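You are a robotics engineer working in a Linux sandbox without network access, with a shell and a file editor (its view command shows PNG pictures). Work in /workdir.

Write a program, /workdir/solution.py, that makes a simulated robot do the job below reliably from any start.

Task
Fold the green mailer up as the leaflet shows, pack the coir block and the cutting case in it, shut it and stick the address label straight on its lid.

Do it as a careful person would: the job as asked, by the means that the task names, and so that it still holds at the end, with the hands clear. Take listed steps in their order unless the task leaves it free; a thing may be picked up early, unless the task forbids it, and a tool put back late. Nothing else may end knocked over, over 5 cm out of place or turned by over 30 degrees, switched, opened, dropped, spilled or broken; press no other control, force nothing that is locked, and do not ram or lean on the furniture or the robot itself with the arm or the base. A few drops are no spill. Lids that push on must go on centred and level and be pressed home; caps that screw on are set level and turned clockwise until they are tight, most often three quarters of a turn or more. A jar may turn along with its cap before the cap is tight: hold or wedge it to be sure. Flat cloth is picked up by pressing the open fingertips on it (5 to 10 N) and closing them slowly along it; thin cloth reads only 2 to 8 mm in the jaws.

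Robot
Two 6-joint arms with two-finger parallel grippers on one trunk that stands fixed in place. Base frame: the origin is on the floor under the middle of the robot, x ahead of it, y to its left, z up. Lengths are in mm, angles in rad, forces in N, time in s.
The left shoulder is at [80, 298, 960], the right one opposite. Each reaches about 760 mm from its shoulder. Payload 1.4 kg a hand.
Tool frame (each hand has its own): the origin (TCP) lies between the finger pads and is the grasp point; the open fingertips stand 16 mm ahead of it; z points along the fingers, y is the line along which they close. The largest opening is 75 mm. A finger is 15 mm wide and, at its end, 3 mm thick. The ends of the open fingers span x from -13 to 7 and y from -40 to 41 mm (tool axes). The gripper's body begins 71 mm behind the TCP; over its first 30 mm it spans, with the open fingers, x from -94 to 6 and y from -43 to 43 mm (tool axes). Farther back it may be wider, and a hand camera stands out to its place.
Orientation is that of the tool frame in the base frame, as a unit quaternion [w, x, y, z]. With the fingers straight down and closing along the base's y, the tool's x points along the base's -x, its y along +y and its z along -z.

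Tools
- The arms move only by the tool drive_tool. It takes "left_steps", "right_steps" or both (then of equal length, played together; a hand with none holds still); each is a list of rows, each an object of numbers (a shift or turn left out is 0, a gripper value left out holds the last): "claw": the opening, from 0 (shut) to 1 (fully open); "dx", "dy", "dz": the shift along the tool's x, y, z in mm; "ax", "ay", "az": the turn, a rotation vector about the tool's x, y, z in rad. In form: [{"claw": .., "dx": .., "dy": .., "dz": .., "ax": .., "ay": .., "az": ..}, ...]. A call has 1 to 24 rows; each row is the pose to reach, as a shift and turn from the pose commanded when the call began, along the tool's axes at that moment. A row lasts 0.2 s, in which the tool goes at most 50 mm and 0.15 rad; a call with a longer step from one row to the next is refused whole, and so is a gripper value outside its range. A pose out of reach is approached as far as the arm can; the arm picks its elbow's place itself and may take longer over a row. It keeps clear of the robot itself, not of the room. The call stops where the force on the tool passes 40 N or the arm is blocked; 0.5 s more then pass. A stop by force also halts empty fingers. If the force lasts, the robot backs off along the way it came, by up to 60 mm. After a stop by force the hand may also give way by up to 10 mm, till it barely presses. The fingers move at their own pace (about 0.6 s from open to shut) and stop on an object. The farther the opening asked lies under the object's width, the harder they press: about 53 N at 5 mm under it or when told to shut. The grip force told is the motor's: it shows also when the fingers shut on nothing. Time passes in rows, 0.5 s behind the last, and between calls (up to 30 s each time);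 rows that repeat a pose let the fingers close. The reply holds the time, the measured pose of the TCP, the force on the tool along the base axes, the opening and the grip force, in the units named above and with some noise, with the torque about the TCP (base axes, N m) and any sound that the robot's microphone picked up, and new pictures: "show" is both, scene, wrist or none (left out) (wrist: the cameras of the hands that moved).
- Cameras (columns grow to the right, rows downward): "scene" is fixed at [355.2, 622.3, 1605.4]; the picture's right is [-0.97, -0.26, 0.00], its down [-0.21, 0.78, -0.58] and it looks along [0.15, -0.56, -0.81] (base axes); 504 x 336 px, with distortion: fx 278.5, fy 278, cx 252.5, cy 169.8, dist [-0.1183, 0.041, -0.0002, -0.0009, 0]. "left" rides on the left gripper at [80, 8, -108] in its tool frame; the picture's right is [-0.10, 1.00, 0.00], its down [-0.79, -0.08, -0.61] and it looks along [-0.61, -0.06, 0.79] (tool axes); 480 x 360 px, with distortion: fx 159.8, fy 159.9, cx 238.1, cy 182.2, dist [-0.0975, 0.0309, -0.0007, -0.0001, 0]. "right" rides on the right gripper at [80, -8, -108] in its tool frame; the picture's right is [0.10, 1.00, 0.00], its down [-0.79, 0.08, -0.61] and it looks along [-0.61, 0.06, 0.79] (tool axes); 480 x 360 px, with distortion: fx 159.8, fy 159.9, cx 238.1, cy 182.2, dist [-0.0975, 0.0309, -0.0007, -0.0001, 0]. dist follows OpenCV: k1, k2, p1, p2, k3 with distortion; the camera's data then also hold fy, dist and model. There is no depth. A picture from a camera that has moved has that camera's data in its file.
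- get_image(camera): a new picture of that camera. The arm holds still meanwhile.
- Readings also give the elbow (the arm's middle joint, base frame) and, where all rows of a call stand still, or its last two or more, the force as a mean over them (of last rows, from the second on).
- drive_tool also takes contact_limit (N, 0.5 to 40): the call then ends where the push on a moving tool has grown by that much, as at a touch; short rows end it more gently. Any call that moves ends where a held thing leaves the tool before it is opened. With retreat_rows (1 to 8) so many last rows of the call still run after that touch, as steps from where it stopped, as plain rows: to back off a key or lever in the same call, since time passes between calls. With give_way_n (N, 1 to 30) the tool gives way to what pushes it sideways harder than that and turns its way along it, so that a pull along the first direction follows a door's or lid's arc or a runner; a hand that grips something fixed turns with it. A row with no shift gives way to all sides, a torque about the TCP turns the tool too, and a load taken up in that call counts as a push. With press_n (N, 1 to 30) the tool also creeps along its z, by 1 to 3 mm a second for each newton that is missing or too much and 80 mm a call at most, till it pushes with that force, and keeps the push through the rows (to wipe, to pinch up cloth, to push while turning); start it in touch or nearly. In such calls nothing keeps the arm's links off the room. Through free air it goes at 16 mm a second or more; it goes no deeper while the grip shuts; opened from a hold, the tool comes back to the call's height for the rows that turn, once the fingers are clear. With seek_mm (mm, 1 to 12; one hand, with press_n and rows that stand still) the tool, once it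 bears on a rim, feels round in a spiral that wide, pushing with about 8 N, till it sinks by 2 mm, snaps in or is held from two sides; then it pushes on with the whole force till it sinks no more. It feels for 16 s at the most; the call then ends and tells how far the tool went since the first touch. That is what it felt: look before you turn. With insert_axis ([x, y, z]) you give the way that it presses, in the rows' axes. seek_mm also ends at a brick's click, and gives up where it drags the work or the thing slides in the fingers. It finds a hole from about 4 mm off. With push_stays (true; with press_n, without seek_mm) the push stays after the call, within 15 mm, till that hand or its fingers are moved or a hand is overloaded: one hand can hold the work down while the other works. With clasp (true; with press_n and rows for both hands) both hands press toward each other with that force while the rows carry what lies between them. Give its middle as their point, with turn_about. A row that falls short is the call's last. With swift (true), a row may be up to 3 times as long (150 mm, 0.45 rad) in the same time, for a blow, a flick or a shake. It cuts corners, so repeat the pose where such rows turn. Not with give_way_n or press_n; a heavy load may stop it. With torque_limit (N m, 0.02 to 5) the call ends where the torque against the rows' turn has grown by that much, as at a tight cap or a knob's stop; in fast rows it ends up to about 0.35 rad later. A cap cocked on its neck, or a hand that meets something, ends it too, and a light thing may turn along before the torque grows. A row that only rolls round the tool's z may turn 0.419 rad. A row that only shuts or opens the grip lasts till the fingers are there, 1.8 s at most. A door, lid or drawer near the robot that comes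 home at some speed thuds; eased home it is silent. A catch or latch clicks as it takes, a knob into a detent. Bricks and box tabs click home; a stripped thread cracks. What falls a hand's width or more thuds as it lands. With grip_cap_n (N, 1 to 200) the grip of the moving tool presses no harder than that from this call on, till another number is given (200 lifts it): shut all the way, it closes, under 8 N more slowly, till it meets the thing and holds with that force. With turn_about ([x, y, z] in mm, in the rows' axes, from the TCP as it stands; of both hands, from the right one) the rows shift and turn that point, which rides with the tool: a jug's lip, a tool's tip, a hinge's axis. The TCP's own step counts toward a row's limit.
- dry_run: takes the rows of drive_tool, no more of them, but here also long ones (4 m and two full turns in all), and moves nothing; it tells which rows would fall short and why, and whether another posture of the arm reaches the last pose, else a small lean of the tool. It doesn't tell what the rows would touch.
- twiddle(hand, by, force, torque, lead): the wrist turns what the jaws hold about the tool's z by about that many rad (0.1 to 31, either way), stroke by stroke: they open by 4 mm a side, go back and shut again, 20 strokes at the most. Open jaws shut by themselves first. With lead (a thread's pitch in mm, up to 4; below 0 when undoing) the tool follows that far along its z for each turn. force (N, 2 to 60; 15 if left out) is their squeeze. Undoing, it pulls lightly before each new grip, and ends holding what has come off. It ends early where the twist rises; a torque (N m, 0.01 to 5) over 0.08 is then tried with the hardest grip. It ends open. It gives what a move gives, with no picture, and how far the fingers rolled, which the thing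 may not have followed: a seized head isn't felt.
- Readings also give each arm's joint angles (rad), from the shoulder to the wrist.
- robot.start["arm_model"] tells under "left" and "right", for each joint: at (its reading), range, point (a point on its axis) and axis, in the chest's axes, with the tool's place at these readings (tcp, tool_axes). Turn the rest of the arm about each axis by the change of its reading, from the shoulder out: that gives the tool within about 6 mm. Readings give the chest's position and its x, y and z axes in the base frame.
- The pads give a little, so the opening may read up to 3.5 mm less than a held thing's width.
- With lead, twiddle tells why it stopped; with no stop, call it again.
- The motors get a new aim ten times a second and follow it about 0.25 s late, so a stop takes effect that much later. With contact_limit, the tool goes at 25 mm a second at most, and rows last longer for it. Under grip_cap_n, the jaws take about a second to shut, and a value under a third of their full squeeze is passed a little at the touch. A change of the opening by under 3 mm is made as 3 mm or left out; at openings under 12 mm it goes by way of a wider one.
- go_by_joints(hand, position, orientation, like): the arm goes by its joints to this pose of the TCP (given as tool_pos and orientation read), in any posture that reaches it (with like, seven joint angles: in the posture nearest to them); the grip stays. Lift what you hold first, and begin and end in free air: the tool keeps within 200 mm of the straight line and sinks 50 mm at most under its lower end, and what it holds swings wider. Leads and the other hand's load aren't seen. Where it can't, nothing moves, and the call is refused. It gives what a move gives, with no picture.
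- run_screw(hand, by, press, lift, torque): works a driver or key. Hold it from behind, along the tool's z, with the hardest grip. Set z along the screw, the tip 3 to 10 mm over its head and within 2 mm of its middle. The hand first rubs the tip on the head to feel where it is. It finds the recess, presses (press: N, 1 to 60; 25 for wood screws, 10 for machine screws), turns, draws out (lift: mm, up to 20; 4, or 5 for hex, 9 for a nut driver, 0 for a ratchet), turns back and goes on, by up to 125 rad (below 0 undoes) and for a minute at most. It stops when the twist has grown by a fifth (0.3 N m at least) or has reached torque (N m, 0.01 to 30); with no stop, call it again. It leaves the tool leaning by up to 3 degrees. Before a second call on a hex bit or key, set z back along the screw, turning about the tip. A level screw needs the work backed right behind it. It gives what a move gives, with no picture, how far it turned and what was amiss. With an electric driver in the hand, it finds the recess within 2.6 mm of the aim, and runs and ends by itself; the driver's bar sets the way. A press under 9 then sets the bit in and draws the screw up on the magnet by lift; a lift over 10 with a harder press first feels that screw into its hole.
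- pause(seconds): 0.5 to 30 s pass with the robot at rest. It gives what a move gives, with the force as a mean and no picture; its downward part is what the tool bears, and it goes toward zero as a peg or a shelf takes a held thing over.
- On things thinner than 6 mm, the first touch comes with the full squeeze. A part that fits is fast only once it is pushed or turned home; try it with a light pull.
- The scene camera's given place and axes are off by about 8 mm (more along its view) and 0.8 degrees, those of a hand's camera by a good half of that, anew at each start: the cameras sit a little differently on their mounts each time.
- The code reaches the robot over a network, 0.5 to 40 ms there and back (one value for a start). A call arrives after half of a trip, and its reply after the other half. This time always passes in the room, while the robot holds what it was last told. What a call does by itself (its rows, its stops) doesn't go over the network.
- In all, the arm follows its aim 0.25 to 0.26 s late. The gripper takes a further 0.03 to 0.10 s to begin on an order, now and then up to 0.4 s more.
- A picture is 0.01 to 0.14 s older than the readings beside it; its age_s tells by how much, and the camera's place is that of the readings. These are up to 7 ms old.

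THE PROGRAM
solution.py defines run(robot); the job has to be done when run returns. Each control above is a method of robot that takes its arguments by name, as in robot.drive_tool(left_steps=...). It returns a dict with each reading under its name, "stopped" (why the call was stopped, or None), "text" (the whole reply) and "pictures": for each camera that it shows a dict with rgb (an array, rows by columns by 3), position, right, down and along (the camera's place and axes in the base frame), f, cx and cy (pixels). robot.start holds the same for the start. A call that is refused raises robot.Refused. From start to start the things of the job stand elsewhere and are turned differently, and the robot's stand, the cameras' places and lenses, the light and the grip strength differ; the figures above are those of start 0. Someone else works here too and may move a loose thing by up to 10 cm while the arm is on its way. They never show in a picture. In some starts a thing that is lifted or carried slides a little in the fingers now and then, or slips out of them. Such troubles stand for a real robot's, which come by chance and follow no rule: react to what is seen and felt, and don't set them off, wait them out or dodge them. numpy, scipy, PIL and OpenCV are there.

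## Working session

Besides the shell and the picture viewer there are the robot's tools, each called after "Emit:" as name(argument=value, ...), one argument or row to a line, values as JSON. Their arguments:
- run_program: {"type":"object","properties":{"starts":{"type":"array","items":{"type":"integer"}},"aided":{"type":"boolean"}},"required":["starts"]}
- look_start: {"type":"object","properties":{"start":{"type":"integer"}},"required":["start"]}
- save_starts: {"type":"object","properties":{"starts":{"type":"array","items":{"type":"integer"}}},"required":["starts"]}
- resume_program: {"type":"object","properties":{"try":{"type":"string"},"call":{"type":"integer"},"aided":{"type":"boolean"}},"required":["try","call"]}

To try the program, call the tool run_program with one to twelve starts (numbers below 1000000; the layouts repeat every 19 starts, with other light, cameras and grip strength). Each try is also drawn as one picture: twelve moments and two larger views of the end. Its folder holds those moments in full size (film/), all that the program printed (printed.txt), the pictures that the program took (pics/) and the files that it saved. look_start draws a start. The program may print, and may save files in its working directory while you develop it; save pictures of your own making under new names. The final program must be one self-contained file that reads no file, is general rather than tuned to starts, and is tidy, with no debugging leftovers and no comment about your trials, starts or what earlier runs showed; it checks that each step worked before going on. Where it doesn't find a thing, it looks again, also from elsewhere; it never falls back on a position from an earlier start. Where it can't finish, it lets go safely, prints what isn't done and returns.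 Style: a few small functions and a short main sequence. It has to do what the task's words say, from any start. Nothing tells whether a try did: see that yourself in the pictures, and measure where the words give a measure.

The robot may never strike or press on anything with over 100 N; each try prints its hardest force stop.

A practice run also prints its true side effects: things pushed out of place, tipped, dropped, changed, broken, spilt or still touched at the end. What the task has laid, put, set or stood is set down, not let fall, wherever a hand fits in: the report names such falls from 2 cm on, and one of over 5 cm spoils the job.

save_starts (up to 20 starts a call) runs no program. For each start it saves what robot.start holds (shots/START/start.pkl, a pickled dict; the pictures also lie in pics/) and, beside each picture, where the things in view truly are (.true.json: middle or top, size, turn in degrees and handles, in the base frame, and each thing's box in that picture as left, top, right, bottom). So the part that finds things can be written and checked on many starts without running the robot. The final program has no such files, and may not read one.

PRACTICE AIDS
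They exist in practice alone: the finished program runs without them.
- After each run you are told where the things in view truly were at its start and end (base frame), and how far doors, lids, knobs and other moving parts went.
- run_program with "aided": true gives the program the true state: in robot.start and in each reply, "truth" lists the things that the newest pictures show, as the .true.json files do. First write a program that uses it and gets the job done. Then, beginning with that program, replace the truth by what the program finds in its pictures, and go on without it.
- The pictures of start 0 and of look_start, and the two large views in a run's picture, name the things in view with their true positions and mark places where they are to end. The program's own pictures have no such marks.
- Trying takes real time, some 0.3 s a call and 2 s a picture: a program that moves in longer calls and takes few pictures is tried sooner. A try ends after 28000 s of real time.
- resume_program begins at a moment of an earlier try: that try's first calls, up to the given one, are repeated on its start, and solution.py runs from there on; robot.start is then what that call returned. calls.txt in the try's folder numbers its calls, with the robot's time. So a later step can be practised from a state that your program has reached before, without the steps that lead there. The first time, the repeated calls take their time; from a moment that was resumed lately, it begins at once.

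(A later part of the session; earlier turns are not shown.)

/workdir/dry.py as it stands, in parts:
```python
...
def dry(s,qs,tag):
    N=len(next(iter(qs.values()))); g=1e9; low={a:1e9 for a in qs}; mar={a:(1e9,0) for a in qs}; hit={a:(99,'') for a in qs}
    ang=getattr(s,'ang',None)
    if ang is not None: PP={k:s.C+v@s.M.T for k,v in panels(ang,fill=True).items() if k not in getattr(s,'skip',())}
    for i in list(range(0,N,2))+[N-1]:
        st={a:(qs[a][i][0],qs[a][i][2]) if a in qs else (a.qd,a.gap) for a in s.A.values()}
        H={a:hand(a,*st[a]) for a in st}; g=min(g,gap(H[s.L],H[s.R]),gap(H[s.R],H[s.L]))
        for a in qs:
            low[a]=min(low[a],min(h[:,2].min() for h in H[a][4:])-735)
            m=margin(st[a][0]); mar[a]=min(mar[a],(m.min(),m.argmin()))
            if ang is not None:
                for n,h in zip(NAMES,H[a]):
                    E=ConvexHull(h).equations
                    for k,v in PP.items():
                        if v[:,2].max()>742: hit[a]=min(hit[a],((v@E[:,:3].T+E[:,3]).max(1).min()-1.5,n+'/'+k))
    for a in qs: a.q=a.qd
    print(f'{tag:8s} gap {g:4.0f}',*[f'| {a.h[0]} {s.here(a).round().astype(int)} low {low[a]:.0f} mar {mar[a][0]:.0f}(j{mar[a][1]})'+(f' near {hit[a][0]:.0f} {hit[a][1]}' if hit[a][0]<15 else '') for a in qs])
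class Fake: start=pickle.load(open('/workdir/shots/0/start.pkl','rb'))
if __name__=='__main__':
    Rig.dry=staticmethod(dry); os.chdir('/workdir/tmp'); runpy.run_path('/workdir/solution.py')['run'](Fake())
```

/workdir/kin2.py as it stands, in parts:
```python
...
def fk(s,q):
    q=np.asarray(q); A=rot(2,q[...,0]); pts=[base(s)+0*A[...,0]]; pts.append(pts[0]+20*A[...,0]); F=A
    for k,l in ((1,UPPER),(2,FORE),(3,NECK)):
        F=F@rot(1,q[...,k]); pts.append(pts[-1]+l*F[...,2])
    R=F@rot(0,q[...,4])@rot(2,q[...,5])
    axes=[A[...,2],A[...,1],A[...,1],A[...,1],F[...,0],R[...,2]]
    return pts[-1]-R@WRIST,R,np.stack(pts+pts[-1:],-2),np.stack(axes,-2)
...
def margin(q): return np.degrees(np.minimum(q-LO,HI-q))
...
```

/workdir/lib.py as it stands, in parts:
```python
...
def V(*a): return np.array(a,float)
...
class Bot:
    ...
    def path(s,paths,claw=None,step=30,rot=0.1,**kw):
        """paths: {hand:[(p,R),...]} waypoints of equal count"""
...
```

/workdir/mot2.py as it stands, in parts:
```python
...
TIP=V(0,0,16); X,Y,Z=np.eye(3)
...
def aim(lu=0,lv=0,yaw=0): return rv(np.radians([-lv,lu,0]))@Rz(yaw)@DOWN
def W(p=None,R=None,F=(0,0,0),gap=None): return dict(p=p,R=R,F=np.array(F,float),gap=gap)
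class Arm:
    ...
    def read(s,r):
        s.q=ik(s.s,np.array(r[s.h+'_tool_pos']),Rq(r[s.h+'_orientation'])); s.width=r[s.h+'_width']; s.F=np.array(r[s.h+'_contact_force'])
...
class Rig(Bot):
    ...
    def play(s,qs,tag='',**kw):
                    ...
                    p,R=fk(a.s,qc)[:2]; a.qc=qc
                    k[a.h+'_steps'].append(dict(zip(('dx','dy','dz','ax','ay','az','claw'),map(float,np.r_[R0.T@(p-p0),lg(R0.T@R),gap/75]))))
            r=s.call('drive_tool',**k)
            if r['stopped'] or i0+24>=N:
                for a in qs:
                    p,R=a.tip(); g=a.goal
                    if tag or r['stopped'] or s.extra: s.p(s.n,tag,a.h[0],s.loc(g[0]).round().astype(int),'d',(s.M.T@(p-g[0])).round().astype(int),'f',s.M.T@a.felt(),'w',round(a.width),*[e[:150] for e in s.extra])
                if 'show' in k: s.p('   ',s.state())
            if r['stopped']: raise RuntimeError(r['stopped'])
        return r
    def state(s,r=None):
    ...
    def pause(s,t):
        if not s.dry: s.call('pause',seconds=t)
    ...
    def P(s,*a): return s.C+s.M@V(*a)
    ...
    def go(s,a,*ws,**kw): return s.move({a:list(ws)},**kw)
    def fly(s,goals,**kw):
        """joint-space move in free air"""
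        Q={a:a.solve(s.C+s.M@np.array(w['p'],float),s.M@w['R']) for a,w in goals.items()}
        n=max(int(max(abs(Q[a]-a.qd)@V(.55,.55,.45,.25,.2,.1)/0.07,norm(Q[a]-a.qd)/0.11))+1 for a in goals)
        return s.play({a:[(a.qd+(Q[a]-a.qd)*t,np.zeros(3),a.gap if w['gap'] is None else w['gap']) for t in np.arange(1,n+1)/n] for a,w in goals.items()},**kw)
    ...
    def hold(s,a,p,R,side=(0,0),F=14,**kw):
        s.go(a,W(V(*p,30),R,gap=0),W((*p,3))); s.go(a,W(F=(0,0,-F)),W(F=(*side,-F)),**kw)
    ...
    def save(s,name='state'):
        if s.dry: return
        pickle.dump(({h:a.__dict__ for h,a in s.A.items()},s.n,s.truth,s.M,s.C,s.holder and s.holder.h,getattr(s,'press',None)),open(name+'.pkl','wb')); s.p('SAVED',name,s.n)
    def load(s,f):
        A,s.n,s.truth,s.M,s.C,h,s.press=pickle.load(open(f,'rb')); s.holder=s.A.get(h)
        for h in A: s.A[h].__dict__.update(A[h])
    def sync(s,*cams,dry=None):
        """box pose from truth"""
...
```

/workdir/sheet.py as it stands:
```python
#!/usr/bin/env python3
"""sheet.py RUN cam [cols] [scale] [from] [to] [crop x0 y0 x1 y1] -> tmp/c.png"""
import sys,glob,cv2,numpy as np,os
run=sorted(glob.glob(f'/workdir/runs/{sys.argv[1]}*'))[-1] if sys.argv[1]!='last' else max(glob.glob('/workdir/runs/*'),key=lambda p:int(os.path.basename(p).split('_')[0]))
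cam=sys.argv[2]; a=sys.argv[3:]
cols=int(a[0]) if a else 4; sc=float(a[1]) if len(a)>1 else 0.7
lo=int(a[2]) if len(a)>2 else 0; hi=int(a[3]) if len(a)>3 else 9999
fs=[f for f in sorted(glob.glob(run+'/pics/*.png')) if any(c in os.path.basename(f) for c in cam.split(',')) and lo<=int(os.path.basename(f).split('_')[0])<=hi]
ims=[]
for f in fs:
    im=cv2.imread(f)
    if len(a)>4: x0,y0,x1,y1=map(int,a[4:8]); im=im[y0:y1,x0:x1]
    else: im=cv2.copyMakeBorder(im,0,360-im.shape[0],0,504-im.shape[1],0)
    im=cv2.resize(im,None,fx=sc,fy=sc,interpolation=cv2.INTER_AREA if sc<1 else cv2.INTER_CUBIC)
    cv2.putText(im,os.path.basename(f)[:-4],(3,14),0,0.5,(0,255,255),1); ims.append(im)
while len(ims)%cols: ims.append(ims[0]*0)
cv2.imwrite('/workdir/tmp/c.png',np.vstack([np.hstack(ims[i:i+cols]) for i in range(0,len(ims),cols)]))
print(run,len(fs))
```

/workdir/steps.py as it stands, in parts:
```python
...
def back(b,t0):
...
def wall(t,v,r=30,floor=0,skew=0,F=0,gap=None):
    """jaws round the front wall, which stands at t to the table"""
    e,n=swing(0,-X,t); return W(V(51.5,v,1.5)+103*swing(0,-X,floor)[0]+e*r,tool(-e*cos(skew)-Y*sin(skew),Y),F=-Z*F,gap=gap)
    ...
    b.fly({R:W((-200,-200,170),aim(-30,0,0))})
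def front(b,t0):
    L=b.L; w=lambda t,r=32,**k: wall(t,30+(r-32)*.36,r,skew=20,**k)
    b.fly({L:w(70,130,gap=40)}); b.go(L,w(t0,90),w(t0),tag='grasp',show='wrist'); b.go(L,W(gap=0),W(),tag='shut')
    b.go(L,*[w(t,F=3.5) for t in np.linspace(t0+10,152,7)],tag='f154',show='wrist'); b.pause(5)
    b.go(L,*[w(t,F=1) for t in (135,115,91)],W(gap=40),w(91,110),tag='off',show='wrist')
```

Emit:
resume_program(
  try="029_start0",
  call=29,
  aided=true,
)

```text
start 0: the program ran to its end; ended at 101 s after 22 calls; force stops 0; side effects: none; picture: runs/030_start0/film.png
truly, at the start (base frame, mm): green mailer middle [463.0, 121.0, 736.0], turned -82.0 degrees; coir block middle [461.0, 426.0, 743.0], turned -86.0 degrees; green mailer inside top [467.0, 121.0, 738.0], turned -82.0 degrees; cutting case middle [566.0, 416.0, 743.0], turned 76.0 degrees; address label middle [530.0, -239.0, 810.0], turned -115.0 degrees; green mailer right front ear middle [399.0, -3.0, 736.0], turned to -0.0 degrees (shut 90.0, open 0.0); green mailer front wall middle [383.0, 110.0, 736.0], turned to 0.0 degrees (shut 90.0, open 0.0); green mailer right outer wall middle [480.0, -3.0, 736.0], turned to -0.0 degrees (shut 90.0, open 0.0); green mailer left front ear middle [369.0, 224.0, 736.0], turned to -0.0 degrees (shut 90.0, open 0.0); green mailer right wall top middle [484.0, -36.0, 736.0], turned to -0.0 degrees (shut 90.0, open 0.0); green mailer right inner wall middle [488.0, -68.0, 736.0], turned to -0.0 degrees (shut 90.0, open 0.0); green mailer left wall top middle [442.0, 278.0, 736.0], turned to -0.0 degrees (shut 90.0, open 0.0); green mailer left inner wall middle [438.0, 310.0, 736.0], turned to -0.0 degrees (shut 90.0, open 0.0);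 green mailer left outer wall middle [446.0, 245.0, 736.0], turned to -0.0 degrees (shut 90.0, open 0.0); green mailer right back ear middle [557.0, 18.0, 736.0], turned to 0.0 degrees (shut 90.0, open 0.0); green mailer left back ear middle [527.0, 245.0, 736.0], turned to 0.0 degrees (shut 90.0, open 0.0)
truly, at the end (base frame, mm): green mailer middle [462.0, 114.0, 753.0], turned -42.0 degrees; coir block middle [461.0, 426.0, 743.0], turned -86.0 degrees; green mailer inside top [465.0, 117.0, 754.0], turned -42.0 degrees; cutting case middle [566.0, 416.0, 743.0], turned 76.0 degrees; address label middle [530.0, -239.0, 810.0], turned -115.0 degrees; green mailer left front ear middle [334.0, 144.0, 793.0], turned to 0.0 degrees (shut 90.0, open 0.0); green mailer front wall middle [418.0, 66.0, 794.0], turned to 37.7 degrees (shut 90.0, open 0.0); green mailer left outer wall middle [369.0, 199.0, 754.0], turned to 0.8 degrees (shut 90.0, open 0.0); label feeder middle [573.0, -259.0, 772.0], turned -115.0 degrees; green mailer left wall top middle [345.0, 221.0, 754.0], turned to -0.9 degrees (shut 90.0, open 0.0); green mailer left inner wall middle [321.0, 242.0, 754.0], turned to -1.0 degrees (shut 90.0, open 0.0); green mailer right front ear middle [504.0, -11.0, 793.0], turned to 0.0 degrees (shut 90.0, open 0.0); green mailer left back ear middle [429.0, 248.0, 737.0], turned to 0.0 degrees (shut 90.0, open 0.0); green mailer back wall middle [515.0, 172.0, 737.0], turned to 18.5 degrees (shut 90.0, open 0.0); green mailer right inner wall middle [603.0, -14.0, 755.0], turned to -0.0 degrees (shut 90.0, open 0.0); green mailer right wall top middle [579.0, 8.0, 754.0], turned to -0.0 degrees (shut 90.0, open 0.0)
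truly, parts that move: green mailer right front ear turns from 90 (shut) to 0 (open) degrees: -0 at the start, -0 to -0 on the way, 0 at the end; green mailer front wall turns from 90 (shut) to 0 (open) degrees: 0 at the start, 0 to 80.3 on the way, 37.7 at the end; green mailer right outer wall turns from 90 (shut) to 0 (open) degrees: -0 at the start, -0.2 to 1.2 on the way, 0.8 at the end; green mailer left front ear turns from 90 (shut) to 0 (open) degrees: -0 at the start, -0 to -0 on the way, 0 at the end; green mailer right wall top turns from 90 (shut) to 0 (open) degrees: -0 at the start, -0 to -0 on the way, -0 at the end; green mailer right inner wall turns from 90 (shut) to 0 (open) degrees: -0 at the start, -0 to -0 on the way, -0 at the end; green mailer left wall top turns from 90 (shut) to 0 (open) degrees: -0 at the start, -2.2 to -0 on the way, -0.9 at the end; green mailer left inner wall turns from 90 (shut) to 0 (open) degrees: -0 at the start, -2.3 to -0 on the way, -1 at the end
```

```bash
cd /workdir; ./ll; ./sheet.py last left,right 4 0.6
```

```text
/workdir/runs/030_start0
32 hold l [72 -20 3] d [-2 4 -2] f [-1.2 -0. -13.7] w 0
33 floor r [-39 -60 99] d [0 2 -6] f [-2.7 -0.4 2.6] w 2
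 back:44 front:11 lid:1 Router:1 Llid wing:1 Louter:1 | box [437 103 773] 51.0 tilt 44
38 wall95 r [-56 -60 31] d [1 2 -6] f [-1. -0.2 -1.3] w 2
 front:80 Router:1 back:19 Llid wing:1 Lwall top:-1 Louter:1 | box [431 95 737] 52.0 tilt 1
39 off r [-122 -60 72] d [1 1 -1] f [-1.9 -0.4 1.8] w 40
 front:38 Lwall top:-1 Louter:1 Router:1 Linner:-1 Llid wing:1 back:19 | box [431 95 753] 51.0 tilt 18
41 pic left Lwall top:-1 Louter:1 Linner:-1 Llid wing:1 front:38 back:19 | box [431 95 753] 51.0 tilt 19
42 pic right Lwall top:-1 Louter:1 Linner:-1 Llid wing:1 front:38 back:19 | box [431 95 753] 51.0 tilt 19
sync [431.4 95. 735. ] 51.2
SAVED s3 42
44 grasp l [-77 30 21] d [-40 24 50] f [27.9 -20.4 -29.6] w 40 left hand out of reach, approached as far as the arm can: row 6 (row 6: the arm would meet the robot's body; short by 8.0 mm and 0.052 rad)
 front:38 Louter:1 Lwall top:-1 Linner:-1 back:19 Router:1 | box [431 95 753] 51.0 tilt 19
45 shut l [-77 30 21] d [-40 24 50] f [27.9 -20.5 -29.7] w 0
47 f154 l [-23 30 17] d [-43 27 29] f [11.9 9.3 -0.3] w 0
 front:38 Louter:1 Lwall top:-1 Linner:-1 back:19 Router:1 | box [460 112 738] 48.0 tilt 2
49 off l [-50 58 111] d [-30 24 50] f [0.1 -14.2 -33.3] w 40
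 front:38 Louter:1 Lwall top:-1 Linner:-1 back:18 | box [462 114 753] 48.0 tilt 19
50 pic left front:38 Louter:1 Lwall top:-1 Linner:-1 back:18 | box [462 114 753] 48.0 tilt 19
51 pic right front:38 Louter:1 Lwall top:-1 Linner:-1 back:18 | box [462 114 753] 48.0 tilt 19
sync [462. 114.2 735. ] 47.7
SAVED s4 51
/workdir/runs/030_start0 11
```

View /workdir/tmp/c.png

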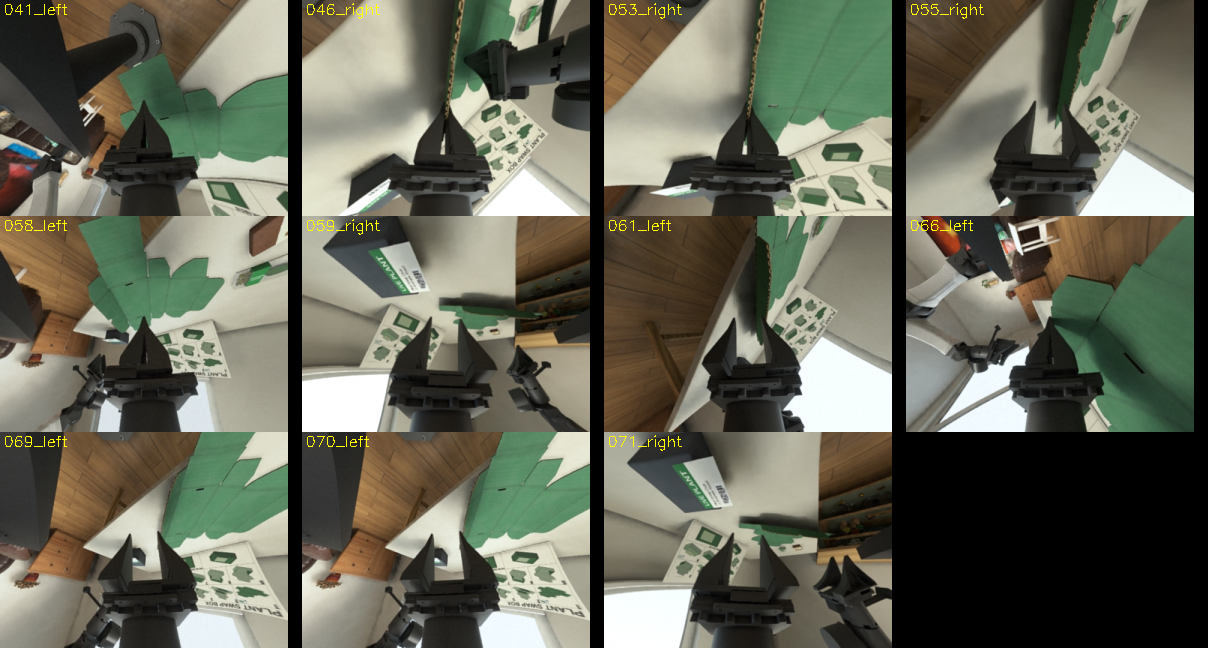

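```bash
cd /workdir; head -c 900 runs/025_start0/log.txt
cat > solution.py <<'E'
import sys,re
sys.path.insert(0,'/workdir')
from steps import *
def run(robot):
    b=Rig(robot); b.C=V(0,0,0); rng=np.random.default_rng(0); out=[]
    for a,o in ((b.R,b.L),(b.L,b.R)):
        b.fly({o:W((400,600*o.s,1000),Rz(40*o.s)@aim(0,0,0)),a:W((400,200*a.s,850),aim(0,0,0))})
        p0,R0=fk(a.s,a.qc)[:2]; n=0
        while n<170:
            T=aim(rng.uniform(-65,25),rng.uniform(-65,65),rng.uniform(-120,120)); y=a.s*rng.uniform(-120,330); z=rng.uniform(725,860)
            xs=np.r_[400,360-9*np.arange(23)]; P=np.c_[xs,0*xs+y,0*xs+z]-T@TIP
            q=ik(a.s,P,np.tile(T,(24,1,1))); ok=margin(q).min(1)>3
            if not ok[:10].all() or T[2,2]>-0.35: continue
            k=24 if ok.all() else ok.argmin(); n+=1
            r=robot.dry_run(**{a.h+'_steps':[dict(zip(('dx','dy','dz','ax','ay','az'),map(float,np.r_[R0.T@(p-p0),lg(R0.T@T)]))) for p in P[:k]]})
            out.append((a.s,q[:k],r['text']))
    pickle.dump(out,open('body.pkl','wb'))
E
```

```text
right hand would fall short: row 9, 10, 11, 12, 13, 14, 15, 16, 17, 18, 19, 20, 21, 22, 23 (row 9: the arm would meet the robot's body; short by 7.0 mm and 0.0 rad; no clear posture reaches the last pose from here)
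right hand would fall short: row 10, 11, 12, 13, 14, 15, 16, 17, 18, 19, 20, 21, 22, 23 (row 10: the arm would meet the robot's body; short by 9.0 mm and 0.0 rad; no clear posture reaches the last pose from here)
cam-x 0 [(260, 'B'), (245, 'B'), (155, 'B'), (155, 'B'), (155, 'B')]
cam-x -120 [(260, 'B'), (245, 'B'), (155, 'B'), (155, 'B'), (155, 'B')]
cam-y 0 [(200, 'B'), (215, 'B'), (215, 'B'), (200, 'B'), (200, 'B')]
cam-y -120 [(200, 'B'), (215, 'B'), (215, 'B'), (200, 'B'), (200, 'B')]
lean-y cam-x 0 [(245, 'B'), (260, 'B'), (260, 'B'), (155, 'B'), (155, 'B')]
lean-y cam-x -120 [(245, 'B'), (260, 'B'), (260, 'B'), (185, 'B'), (155, 'B')]
lean-y cam-y 0 [(215, 'B'), (215, '
```

Emit:
run_program(
  starts=[0],
)

```text
start 0: the program crashed; ended at 0 s after 0 calls; force stops 0; side effects: none; picture: runs/031_start0/film.png
truly, at the start (base frame, mm): green mailer middle [463.0, 121.0, 736.0], turned -82.0 degrees; coir block middle [461.0, 426.0, 743.0], turned -86.0 degrees; green mailer inside top [467.0, 121.0, 738.0], turned -82.0 degrees; cutting case middle [566.0, 416.0, 743.0], turned 76.0 degrees; address label middle [530.0, -239.0, 810.0], turned -115.0 degrees; green mailer right front ear middle [399.0, -3.0, 736.0], turned to -0.0 degrees (shut 90.0, open 0.0); green mailer front wall middle [383.0, 110.0, 736.0], turned to 0.0 degrees (shut 90.0, open 0.0); green mailer right outer wall middle [480.0, -3.0, 736.0], turned to -0.0 degrees (shut 90.0, open 0.0); green mailer left front ear middle [369.0, 224.0, 736.0], turned to -0.0 degrees (shut 90.0, open 0.0); green mailer right wall top middle [484.0, -36.0, 736.0], turned to -0.0 degrees (shut 90.0, open 0.0); green mailer right inner wall middle [488.0, -68.0, 736.0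], turned to -0.0 degrees (shut 90.0, open 0.0); green mailer left wall top middle [442.0, 278.0, 736.0], turned to -0.0 degrees (shut 90.0, open 0.0); green mailer left inner wall middle [438.0, 310.0, 736.0], turned to -0.0 degrees (shut 90.0, open 0.0); green mailer left outer wall middle [446.0, 245.0, 736.0], turned to -0.0 degrees (shut 90.0, open 0.0); green mailer right back ear middle [557.0, 18.0, 736.0], turned to 0.0 degrees (shut 90.0, open 0.0); green mailer left back ear middle [527.0, 245.0, 736.0], turned to 0.0 degrees (shut 90.0, open 0.0)
truly, at the end (base frame, mm): green mailer middle [463.0, 121.0, 736.0], turned -82.0 degrees; coir block middle [461.0, 426.0, 743.0], turned -86.0 degrees; green mailer inside top [467.0, 121.0, 738.0], turned -82.0 degrees; cutting case middle [566.0, 416.0, 743.0], turned 76.0 degrees; address label middle [530.0, -239.0, 810.0], turned -115.0 degrees; green mailer right front ear middle [399.0, -3.0, 736.0], turned to -0.0 degrees (shut 90.0, open 0.0); green mailer front wall middle [383.0, 110.0, 736.0], turned to 0.0 degrees (shut 90.0, open 0.0); green mailer right outer wall middle [480.0, -3.0, 736.0], turned to -0.0 degrees (shut 90.0, open 0.0); green mailer left front ear middle [369.0, 224.0, 736.0], turned to -0.0 degrees (shut 90.0, open 0.0); green mailer right wall top middle [484.0, -36.0, 736.0], turned to -0.0 degrees (shut 90.0, open 0.0); green mailer right inner wall middle [488.0, -68.0, 736.0], turned to -0.0 degrees (shut 90.0, open 0.0); green mailer left wall top middle [442.0, 278.0, 736.0], turned to -0.0 degrees (shut 90.0, open 0.0); green mailer left inner wall middle [438.0, 310.0, 736.0], turned to -0.0 degrees (shut 90.0, open 0.0); green mailer left outer wall middle [446.0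, 245.0, 736.0], turned to -0.0 degrees (shut 90.0, open 0.0); green mailer right back ear middle [557.0, 18.0, 736.0], turned to 0.0 degrees (shut 90.0, open 0.0); green mailer left back ear middle [527.0, 245.0, 736.0], turned to 0.0 degrees (shut 90.0, open 0.0)
truly, parts that move: green mailer right front ear turns from 90 (shut) to 0 (open) degrees: -0 at the start, -0 to -0 on the way, -0 at the end; green mailer front wall turns from 90 (shut) to 0 (open) degrees: 0 at the start, 0 to 0 on the way, 0 at the end; green mailer right outer wall turns from 90 (shut) to 0 (open) degrees: -0 at the start, -0 to -0 on the way, -0 at the end; green mailer left front ear turns from 90 (shut) to 0 (open) degrees: -0 at the start, -0 to -0 on the way, -0 at the end; green mailer right wall top turns from 90 (shut) to 0 (open) degrees: -0 at the start, -0 to -0 on the way, -0 at the end; green mailer right inner wall turns from 90 (shut) to 0 (open) degrees: -0 at the start, -0 to -0 on the way, -0 at the end; green mailer left wall top turns from 90 (shut) to 0 (open) degrees: -0 at the start, -0 to -0 on the way, -0 at the end; green mailer left inner wall turns from 90 (shut) to 0 (open) degrees: -0 at the start, -0 to -0 on the way, -0 at the end
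Traceback (most recent call last):
  File "solution.py", line 7, in run
    b.fly({o:W((400,600*o.s,1000),Rz(40*o.s)@aim(0,0,0)),a:W((400,200*a.s,850),aim(0,0,0))})
    ~~~~~^^^^^^^^^^^^^^^^^^^^^^^^^^^^^^^^^^^^^^^^^^^^^^^^^^^^^^^^^^^^^^^^^^^^^^^^^^^^^^^^^^^
  File "/workdir/mot2.py", line 100, in fly
    Q={a:a.solve(s.C+s.M@np.array(w['p'],float),s.M@w['R']) for a,w in goals.items()}
         ~~~~~~~^^^^^^^^^^^^^^^^^^^^^^^^^^^^^^^^^^^^^^^^^^^
  File "/workdir/mot2.py", line 25, in solve
    if margin(q).min()<0 and not Rig.dry: raise RuntimeError(f'{s.h} cannot reach {p} {q*57.3}')
                                          ^^^^^^^^^^^^^^^^^^^^^^^^^^^^^^^^^^^^^^^^^^^^^^^^^^^^^^
RuntimeError: left cannot reach [ 400.  600. 1000.] [ 41.3  68.5 -21.2 132.7  -0.    1.3]
```

```bash
cd /workdir; sed -i 's/W((400,600\*o.s,1000),Rz(40\*o.s)@aim(0,0,0))/W((250,560*o.s,900),Rz(50*o.s)@aim(0,0,0))/' solution.py
```

```text
(no output)
```

Emit:
run_program(
  starts=[0],
  aided=true,
)

```text
start 0: the program ran to its end; ended at 11 s after 342 calls; force stops 0; side effects: none; picture: runs/032_start0/film.png
truly, at the start (base frame, mm): green mailer middle [463.0, 121.0, 736.0], turned -82.0 degrees; coir block middle [461.0, 426.0, 743.0], turned -86.0 degrees; green mailer inside top [467.0, 121.0, 738.0], turned -82.0 degrees; cutting case middle [566.0, 416.0, 743.0], turned 76.0 degrees; address label middle [530.0, -239.0, 810.0], turned -115.0 degrees; green mailer right front ear middle [399.0, -3.0, 736.0], turned to -0.0 degrees (shut 90.0, open 0.0); green mailer front wall middle [383.0, 110.0, 736.0], turned to 0.0 degrees (shut 90.0, open 0.0); green mailer right outer wall middle [480.0, -3.0, 736.0], turned to -0.0 degrees (shut 90.0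, open 0.0); green mailer left front ear middle [369.0, 224.0, 736.0], turned to -0.0 degrees (shut 90.0, open 0.0); green mailer right wall top middle [484.0, -36.0, 736.0], turned to -0.0 degrees (shut 90.0, open 0.0); green mailer right inner wall middle [488.0, -68.0, 736.0], turned to -0.0 degrees (shut 90.0, open 0.0); green mailer left wall top middle [442.0, 278.0, 736.0], turned to -0.0 degrees (shut 90.0, open 0.0); green mailer left inner wall middle [438.0, 310.0, 736.0], turned to -0.0 degrees (shut 90.0, open 0.0); green mailer left outer wall middle [446.0, 245.0, 736.0], turned to -0.0 degrees (shut 90.0, open 0.0); green mailer right back ear middle [557.0, 18.0, 736.0], turned to 0.0 degrees (shut 90.0, open 0.0); green mailer left back ear middle [527.0, 245.0, 736.0], turned to 0.0 degrees (shut 90.0, open 0.0)
truly, at the end (base frame, mm): green mailer middle [463.0, 121.0, 736.0], turned -82.0 degrees; coir block middle [461.0, 426.0, 743.0], turned -86.0 degrees; cutting case middle [566.0, 416.0, 743.0], turned 76.0 degrees; address label middle [530.0, -239.0, 810.0], turned -115.0 degrees; green mailer left front ear middle [369.0, 224.0, 736.0], turned to -0.0 degrees (shut 90.0, open 0.0); green mailer left outer wall middle [446.0, 245.0, 736.0], turned to -0.0 degrees (shut 90.0, open 0.0); green mailer left wall top middle [442.0, 278.0, 736.0], turned to -0.0 degrees (shut 90.0, open 0.0); green mailer front wall middle [383.0, 110.0, 736.0], turned to 0.0 degrees (shut 90.0, open 0.0); green mailer left inner wall middle [438.0, 310.0, 736.0], turned to -0.0 degrees (shut 90.0, open 0.0); green mailer left back ear middle [527.0, 245.0, 736.0], turned to 0.0 degrees (shut 90.0, open 0.0); green mailer back wall middle [544.0, 132.0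, 736.0], turned to -0.0 degrees (shut 90.0, open 0.0); green mailer right front ear middle [399.0, -3.0, 736.0], turned to -0.0 degrees (shut 90.0, open 0.0); green mailer left lid wing middle [608.0, 247.0, 736.0], turned to 0.0 degrees (shut 90.0, open 0.0); green mailer right outer wall middle [480.0, -3.0, 736.0], turned to -0.0 degrees (shut 90.0, open 0.0); green mailer lid middle [622.0, 142.0, 736.0], turned to -0.0 degrees (shut 90.0, open 0.0); green mailer right back ear middle [557.0, 18.0, 736.0], turned to 0.0 degrees (shut 90.0, open 0.0)
truly, parts that move: green mailer right front ear turns from 90 (shut) to 0 (open) degrees: -0 at the start, -0 to -0 on the way, -0 at the end; green mailer front wall turns from 90 (shut) to 0 (open) degrees: 0 at the start, 0 to 0 on the way, 0 at the end; green mailer right outer wall turns from 90 (shut) to 0 (open) degrees: -0 at the start, -0 to -0 on the way, -0 at the end; green mailer left front ear turns from 90 (shut) to 0 (open) degrees: -0 at the start, -0 to -0 on the way, -0 at the end; green mailer right wall top turns from 90 (shut) to 0 (open) degrees: -0 at the start, -0 to -0 on the way, -0 at the end; green mailer right inner wall turns from 90 (shut) to 0 (open) degrees: -0 at the start, -0 to -0 on the way, -0 at the end; green mailer left wall top turns from 90 (shut) to 0 (open) degrees: -0 at the start, -0 to -0 on the way, -0 at the end; green mailer left inner wall turns from 90 (shut) to 0 (open) degrees: -0 at the start, -0 to -0 on the way, -0 at the end
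```

```bash
cd /workdir; cat > tmp/body.py <<'E'
import sys,re,glob; sys.path.insert(0,'/workdir')
from kin2 import *
from scipy.optimize import differential_evolution, least_squares
D=pickle.load(open(sorted(glob.glob('runs/*/body.pkl'))[-1],'rb')); Q=[];S=[];free=[]
for s,q,t in D:
    m=re.search(r'\(row (\d+): ([^;]*); short by ([\d.]+)',t)
    if m and 'body' in m.group(2) and int(m.group(1))>2:
        k=int(m.group(1))-1; f=min(float(m.group(3))/9,1); Q.append(q[k]+(q[k-1]-q[k])*f); S.append(s)
    elif not m: free.append((s,q[-1]))
    else: print(t[-150:]) if len(Q)<30 else 0
print(len(Q),len(free))
F=[fk(s,q) for s,q in zip(S,Q)]; p=np.array([f[0] for f in F]); R=np.array([f[1] for f in F]); P=np.array([f[2] for f in F])
pickle.dump((S,Q,p,R,P,free),open('tmp/body.pkl','wb'))
import matplotlib; matplotlib.use('Agg'); import matplotlib.pyplot as plt
fig,ax=plt.subplots(1,4,figsize=(13,4))
for a,(n,X) in zip(ax,(('cam',p+R@V(85,0,-115)),('wrist',P[:,4]),('plate',p+R@V(-44,0,-75)),('tcp',p))):
    a.scatter(X[:,0],X[:,2],c=X[:,1]*S,s=6); a.set_title(n); a.grid()
plt.tight_layout(); plt.savefig('tmp/c.png',dpi=85)
E
python3 tmp/body.py
```

```text
317 20Traceback (most recent call last):
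  File "/workdir/tmp/body.py", line 14, in <module>
    import matplotlib; matplotlib.use('Agg'); import matplotlib.pyplot as plt
    ^^^^^^^^^^^^^^^^^
ModuleNotFoundError: No module named 'matplotlib'
```

```bash
cd /workdir; cat > tmp/body2.py <<'E'
import sys; sys.path.insert(0,'/workdir')
from kin2 import *
import cv2
S,Q,p,R,P,free=pickle.load(open('tmp/body.pkl','rb')); S=np.array(S)
ims=[]
for n,X in (('cam',p+R@V(85,0,-115)),('wrist',P[:,4]),('plate',p+R@V(-44,0,-75)),('tcp',p)):
    im=np.full((400,300,3),255,np.uint8)
    for g in range(0,400,50): cv2.line(im,(g,0),(g,400),(220,)*3); cv2.line(im,(0,g),(300,g),(220,)*3); cv2.putText(im,str(1100-g),(0,g),0,.35,0); cv2.putText(im,str(g+50),(g,395),0,.35,0)
    for x,s in zip(X,S): cv2.circle(im,(int(x[0]-50),int(1100-x[2])),2,(255,0,0) if x[1]*s<200 else (0,0,255),-1)
    cv2.putText(im,n,(100,20),0,.6,0); ims.append(im)
cv2.imwrite('tmp/c.png',np.hstack(ims))
E
python3 tmp/body2.py
```

```text
(no output)
```

View /workdir/tmp/c.png

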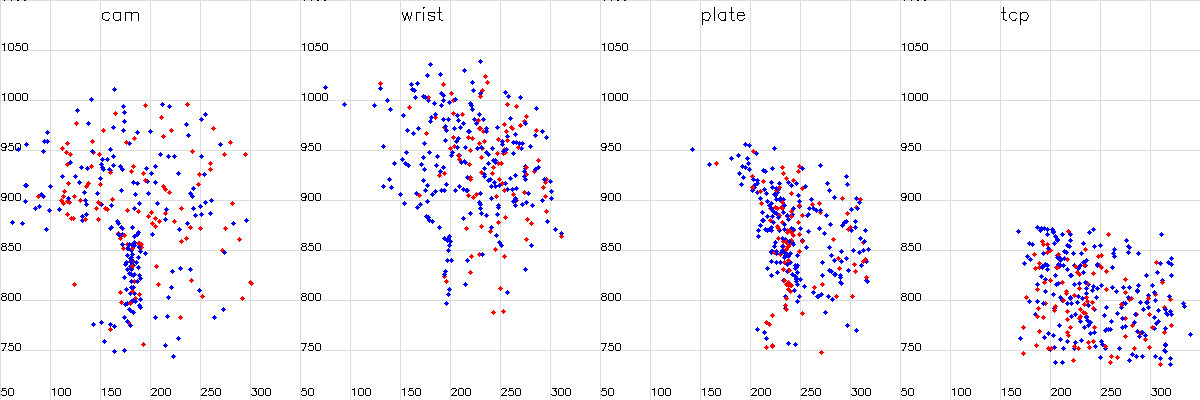

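```bash
cd /workdir; cat > tmp/body3.py <<'E'
import sys; sys.path.insert(0,'/workdir')
from kin2 import *
from scipy.optimize import least_squares
S,Q,p,R,P,free=pickle.load(open('tmp/body.pkl','rb')); S=np.array(S); Q=np.array(Q)
def sd(X,x):
    a=X[:,0]-x[0]; b=np.maximum(x[1]-X[:,2],X[:,2]-x[2]); return np.hypot(np.maximum(a,0),np.maximum(b,0))+np.minimum(np.maximum(a,b),0)
def all_(x,p=p,R=R,P=P):
    return np.stack([sd(p+R@V(x[3],0,x[4]),x)-x[5],sd(P[:,4],x)-x[6],sd(p+R@V(x[7],0,x[8]),x)-x[9],sd(p+R@V(x[10],0,x[11]),x)-x[12]],1)
x0=V(150,800,850,85,-115,30,40,-44,-75,85,-10,-20,40)
r=least_squares(lambda x: np.r_[all_(x).min(1),(x-x0)*.02],x0,loss='cauchy',f_scale=3); print(r.x)
d=all_(r.x); m=d.min(1); print(np.histogram(m,[-50,-20,-10,-5,0,5,10,20,40,200])[0],np.bincount(d.argmin(1)[m<8]))
for i in np.argsort(-m)[:60:4]: print(S[i],m[i].round(),np.degrees(Q[i]).round(),p[i].round(),P[i,3].round())
E
python3 tmp/body3.py
```

```text
[ 158.9  801.1  848.1   83.8 -116.3   23.9   39.5  -35.8  -57.5   76.2  -19.6   -3.6   52.4]
[ 2 25 49 89 99 41  9  3  0] [ 89  19 142  45]
-1 32.0 [ -7.   4. 130.  51. -31.  -7.] [ 225. -240.  833.] [ 277. -329. 1048.]
-1 15.0 [ 13.  49. 153. -64. -53. 105.] [246. -95. 803.] [ 182. -273.  900.]
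1 11.0 [ -2.  11. 154.  -4.  41. 106.] [276. 213. 764.] [195. 295. 975.]
1 10.0 [-48.   2. 139.  13.  -2.  69.] [279. 127. 803.] [ 185.  160. 1026.]
-1 9.0 [-26.  21. 133.  17. -29.  13.] [ 296. -318.  761.] [ 264. -400.  981.]
1 8.0 [ 26.  32. 127.  25.  38. -11.] [284. 290. 752.] [285. 411. 950.]
-1 8.0 [ 62.  11. 118.  51.  31.  15.] [ 234. -139.  838.] [ 186.  -66. 1060.]
-1 7.0 [ 30.  -5. 143.  13.  29.  57.] [ 312. -208.  817.] [ 205. -215. 1036.]
-1 7.0 [ 62.  13. 113.  41.  14. 112.] [225.  16. 834.] [ 192.  -47. 1070.]
1 7.0 [ -55.   21.  148.  -33.  -37. -108.] [306.  68. 800.] [153. 168. 959.]
-1 6.0 [73. 55. 69. 91. 50.  9.] [265. -45. 843.] [187. 127. 969.]
-1 6.0 [ 62.  10. 123.  24.  16. 105.] [233.  13. 827.] [ 180.  -79. 1049.]
-1 6.0 [  1. -25. 154.  26. -13.  68.] [ 243. -221.  826.] [ 164. -299. 1039.]
1 5.0 [-38. -23. 150.  13.  20. -19.] [199. 100. 852.] [ 154.  227. 1051.]
-1 5.0 [70. 39. 99.  7. 50. 99.] [320. 117. 803.] [182.  32. 976.]
```

```bash
cd /workdir
python3 - <<'E'
s=open('/workdir/kin2.py').read()
s=s.replace("if __name__","""def room(s,q):
    p,R,P,_=fk(s,q); X=np.stack([p+R@V(84,0,-116),p+R@V(-36,0,-57),p+R@V(-20,0,-4),P[...,4,:]],-2)
    return (np.hypot((X[...,0]-159).clip(0),(abs(X[...,2]-824.5)-23.5).clip(0))-V(24,76,52,40)).min(-1)
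if __name__""")
open('/workdir/kin2.py','w').write(s)
s=open('/workdir/dry.py').read()
s=s.replace("hit={a:(99,'') for a in qs}","hit={a:(99,'') for a in qs}; body={a:min(room(a.s,q[0]) for q in qs[a]) for a in qs}")
s=s.replace("+(f' near","+(f' BODY {body[a]:.0f}' if body[a]<25 else '')+(f' near")
open('/workdir/dry.py','w').write(s)
s=open('/workdir/mot2.py').read()
s=s.replace("            if r['stopped']: raise RuntimeError(r['stopped'])","            if r['stopped']: raise RuntimeError(r['stopped'])\n            if 'out of reach' in r['text']: raise RuntimeError('reach')")
open('/workdir/mot2.py','w').write(s)
s=open('/workdir/steps.py').read()
a=s.index('def front')
s=s[:a]+'''def front(b,t0,f0):
    L=b.L; w=lambda t,r=32,**k: wall(t,30+(r-32)*.36,r,skew=20,**k); t0+=f0
    b.fly({L:w(80,110,floor=f0,gap=40)}); b.go(L,w(t0+10,75,floor=f0),w(t0,floor=f0),tag='grasp',show='wrist'); b.go(L,W(gap=0),W(),tag='shut')
    b.go(L,w(t0),*[w(t,F=3.5) for t in np.linspace(t0+10,152,7)],tag='f154',show='wrist'); b.pause(5)
    b.go(L,*[w(t,F=1) for t in (135,115,91)],W(gap=50),w(100,110,floor=f0),tag='off',show='wrist')
'''
open('/workdir/steps.py','w').write(s)
E
cat > solution.py <<'E'
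import sys
sys.path.insert(0,'/workdir')
from steps import *
def run(robot):
    b=Rig(robot); b.load('/workdir/runs/030_start0/s3.pkl')
    front(b,38,19); b.sync('left','right'); b.save('s4')
    back(b,19); b.sync('left','right'); b.save('s5')
E
./dry.py; sed -n '/^def back/,/^def wall/p' steps.py
```

```text
         gap   82 | l [-65  58 143] low 203 mar 49(j2)
grasp    gap   57 | l [-63  30  62] low 97 mar 55(j4)
shut     gap   57 | l [-63  30  62] low 97 mar 55(j4)
f154     gap   59 | l [-23  30  17] low 12 mar 23(j4)
off      gap   74 | l [-27  58 143] low 20 mar 26(j4)
         gap  141 | l [167 124 202] low 178 mar 26(j4)
         gap  108 | r [  0 -50 110] low 179 mar 17(j3)
         gap  111 | r [  0 -50   3] low 72 mar 19(j5)
hold     gap  129 | r [  0 -50   3] low 72 mar 19(j5)
         gap  135 | l [244 107 108] low 84 mar 1(j3)
grasp    gap  121 | l [222  50  60] low 32 mar -24(j3)
shut     gap  121 | l [222  50  60] low 32 mar 7(j4)
b96      gap   37 | l [ 33  50 181] low 51 mar 9(j4)
         gap   29 | r [  0 -50  23] low 72 mar 19(j5)
         gap   24 | r [-60 -90 110] low 108 mar 16(j5)
         gap   39 | r [-190 -120  170] low 175 mar 26(j5)
b148     gap   56 | l [-101   50   97] low 72 mar 22(j2) BODY 17
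b89      gap   55 | l [ 55  50 181] low 83 mar 22(j2) BODY 22
off      gap  150 | l [ 55 107 222] low 163 mar 35(j2)
def back(b,t0):
    L,R=b.L,b.R
    def grip(t,F=0,out=0,gap=None):
        e,n=swing(0,X,t); d=cos(55)*e+sin(55)*Y; return W(V(51.5,50,1.5)+e*180+d*out,tool(-d,Y),F=F*n,gap=gap)
    H=aim(-8,-5,90)
    b.fly({L:grip(60,out=90,gap=40)}); b.fly({R:W((0,-50,110),H,gap=0)}); b.hold(R,(0,-50),H,(1,0),tag='hold')
    w=grip(t0+10,out=70,gap=40); b.fly({L:w})
    b.go(L,grip(t0,out=65),grip(t0),tag='grasp',show='wrist'); b.go(L,W(gap=0),W(),W(),tag='shut')
    b.go(L,*[grip(t,1.6) for t in np.arange(t0+10,96,10)],grip(96,1.6),tag='b96',show='both')
    b.unhold(R,20); b.go(R,W((-5,-80,70)),W((-60,-90,110),aim(-20,-5,80))); b.fly({R:W((-190,-120,170),aim(-30,0,45))})
    def down(t,N): w=grip(t); w['F']=-Z*N; return w
    b.go(L,*[down(t,3) for t in (96,105,115,125,135,148)],tag='b148',show='both'); b.pause(5)
    b.go(L,*[down(t,1) for t in (135,120,105,89)],tag='b89'); b.go(L,W(gap=40),W(),grip(89,out=70),tag='off',show='both')
def wall(t,v,r=30,floor=0,skew=0,F=0,gap=None):
```

```bash
cd /workdir; cat > scan.py <<'E'
"""scan(step, xs, ys, yaws): joint margin / body room of a step over box poses"""
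import sys; sys.path.insert(0,'/workdir')
from steps import *
import os; os.chdir('/workdir/tmp')
class Fake: start=pickle.load(open('/workdir/shots/0/start.pkl','rb'))
def rec(s,qs,tag):
    for a in qs:
        Q=np.array([q[0] for q in qs[a]]); a.q=a.qd
        if a in s.seen: m=margin(Q); s.m=min(s.m,(m.min(),a.h[0]+str(m.min(0).argmin()))); s.r_=min(s.r_,room(a.s,Q).min())
        s.seen.add(a)
Rig.dry=staticmethod(rec)
def scan(step,xs,ys,yaws):
    for x in xs:
        print('x',x,'yaw',*[f'{w:9d}' for w in yaws])
        for y in ys:
            o=[]
            for w in yaws:
                b=Rig(Fake()); b.C=V(x,y,735); b.M=Rz(w); b.m=(99,''); b.r_=99; b.seen=set(); step(b); o.append(f'{b.m[0]:3.0f}{b.m[1]:2s}/{b.r_:3.0f}')
            print(f'   y{y:5d}',*o)
E
cat > tmp/s1.py <<'E'
import sys; sys.path.insert(0,'/workdir')
from scan import *
scan(lambda b: back(b,19),(400,450),(0,60,120),(55,65,75,85))
scan(lambda b: front(b,38,19),(400,450),(0,60,120),(45,55,65,75))
E
time python3 tmp/s1.py
```

```text
x 400 yaw        55        65        75        85
   y    0   7r5/-13  -3r5/-15 -13r5/-10 -23r5/-24
   y   60   9l4/-13   3r5/-15  -7r5/-10 -17r5/-24
   y  120 -21l3/-13   8l3/-15  -5r2/-10 -12r5/-24
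x 450 yaw        55        65        75        85
   y    0   4r5/ 22  -6r5/ 31 -16r5/ 40 -26r5/ 26
   y   60   9l4/ 22  -0r5/ 31 -11r5/ 40 -20r5/ 26
   y  120 -32l3/ 22 -17r2/ 31 -22r2/ 40 -28r2/ 26
x 400 yaw        45        55        65        75
   y    0  24l4/ 23  26l4/ 21  26l3/ 26   6l3/ 37
   y   60  25l4/ 23  24l4/ 21  27l4/ 26  26l3/ 37
   y  120  25l3/ 23  25l4/ 21  24l4/ 26  27l4/ 37
x 450 yaw        45        55        65        75
   y    0  24l4/ 73  25l4/ 71  24l3/ 76  -9l2/ 79
   y   60  24l3/ 73  24l4/ 71  26l4/ 76  24l3/ 87
   y  120  11l3/ 73  25l4/ 71  24l4/ 76  27l4/ 87
real	0m2.046s
user	0m2.174s
sys	0m0.056s
```

```bash
cd /workdir; python3 - <<'E'
s=open('/workdir/steps.py').read()
s=s.replace("b.go(L,*[w(t,F=1) for t in (135,115,91)],W(gap=50)","b.go(L,*[w(t,F=1) for t in (135,115,91)]); b.C=V(430,50,735); b.M=Rz(65); b.go(L,w(91),W(gap=50)")
s=s.replace("H=aim(-8,-5,90)","H=aim(-8,-5,-90)").replace("W((-60,-90,110),aim(-20,-5,80))); b.fly({R:W((-190,-120,170),aim(-30,0,45))})","W((-60,-110,110),aim(-20,-5,-80))); b.fly({R:W((-130,-240,170),aim(-20,0,-45))})")
s=s.replace("b.hold(R,(0,-50),H,(1,0),tag='hold')","b.hold(R,(0,-50),H,(1,0),tag='hold'); b.sync('left')")
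open('/workdir/steps.py','w').write(s)
E
./dry.py
```

```text
         gap   82 | l [-65  58 143] low 203 mar 49(j2)
grasp    gap   57 | l [-63  30  62] low 97 mar 55(j4)
shut     gap   57 | l [-63  30  62] low 97 mar 55(j4)
f154     gap   59 | l [-23  30  17] low 12 mar 23(j4)
         gap   87 | l [-51  30  33] low 20 mar 26(j4)
off      gap   75 | l [-27  58 143] low 103 mar 54(j3)
         gap  120 | l [167 124 202] low 178 mar 36(j4)
         gap  148 | r [ -8 -44 107] low 169 mar -7(j2)
         gap  128 | r [  0 -50   3] low 64 mar 9(j2)
hold     gap  140 | r [  0 -50   3] low 64 mar 16(j2)
         gap  140 | l [244 107 108] low 84 mar 12(j4)
grasp    gap  133 | l [222  50  60] low 32 mar 6(j4)
shut     gap  133 | l [222  50  60] low 32 mar 9(j4)
b96      gap   33 | l [ 33  50 181] low 51 mar 13(j4)
         gap   29 | r [  0 -50  23] low 64 mar 13(j2)
         gap   30 | r [ -60 -110  110] low 100 mar -9(j2)
         gap   96 | r [-151 -209  155] low 170 mar -19(j2)
b148     gap   73 | l [-101   50   97] low 72 mar 21(j4) BODY 12
b89      gap   73 | l [ 55  50 181] low 83 mar 24(j4) BODY 15
off      gap  193 | l [ 55 107 222] low 163 mar 31(j2)
```

```bash
cd /workdir; python3 - <<'E'
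s=open('/workdir/steps.py').read()
s=s.replace("H=aim(-8,-5,-90)","H=aim(-14,10,-90)").replace("W((0,-50,110),H,gap=0)}); b.hold(R,(0,-50)","W((0,-50,90),H,gap=0)}); b.hold(R,(8,-50)")
s=s.replace("W((-5,-80,70)),W((-60,-110,110),aim(-20,-5,-80))); b.fly({R:W((-130,-240,170),aim(-20,0,-45))})","W((-10,-60,80)),W((-90,-110,110),aim(-25,10,-80))); b.fly({R:W((-250,-130,170),aim(-20,0,-45))})")
open('/workdir/steps.py','w').write(s)
E
./dry.py | tail -12
```

```text
         gap  119 | r [  8 -50   3] low 65 mar 46(j3)
hold     gap  124 | r [  8 -50   3] low 65 mar 52(j2)
         gap  124 | l [244 107 108] low 84 mar 12(j4)
grasp    gap  146 | l [222  50  60] low 32 mar 6(j4)
shut     gap  146 | l [222  50  60] low 32 mar 9(j4)
b96      gap   44 | l [ 33  50 181] low 51 mar 13(j4)
         gap   36 | r [  8 -50  23] low 65 mar 51(j2)
         gap   33 | r [ -90 -110  110] low 104 mar 45(j3)
         gap  126 | r [-250 -130  170] low 167 mar 33(j3)
b148     gap   94 | l [-101   50   97] low 72 mar 21(j4) BODY 12
b89      gap   90 | l [ 55  50 181] low 83 mar 24(j4) BODY 15
off      gap  199 | l [ 55 107 222] low 163 mar 31(j2)
```

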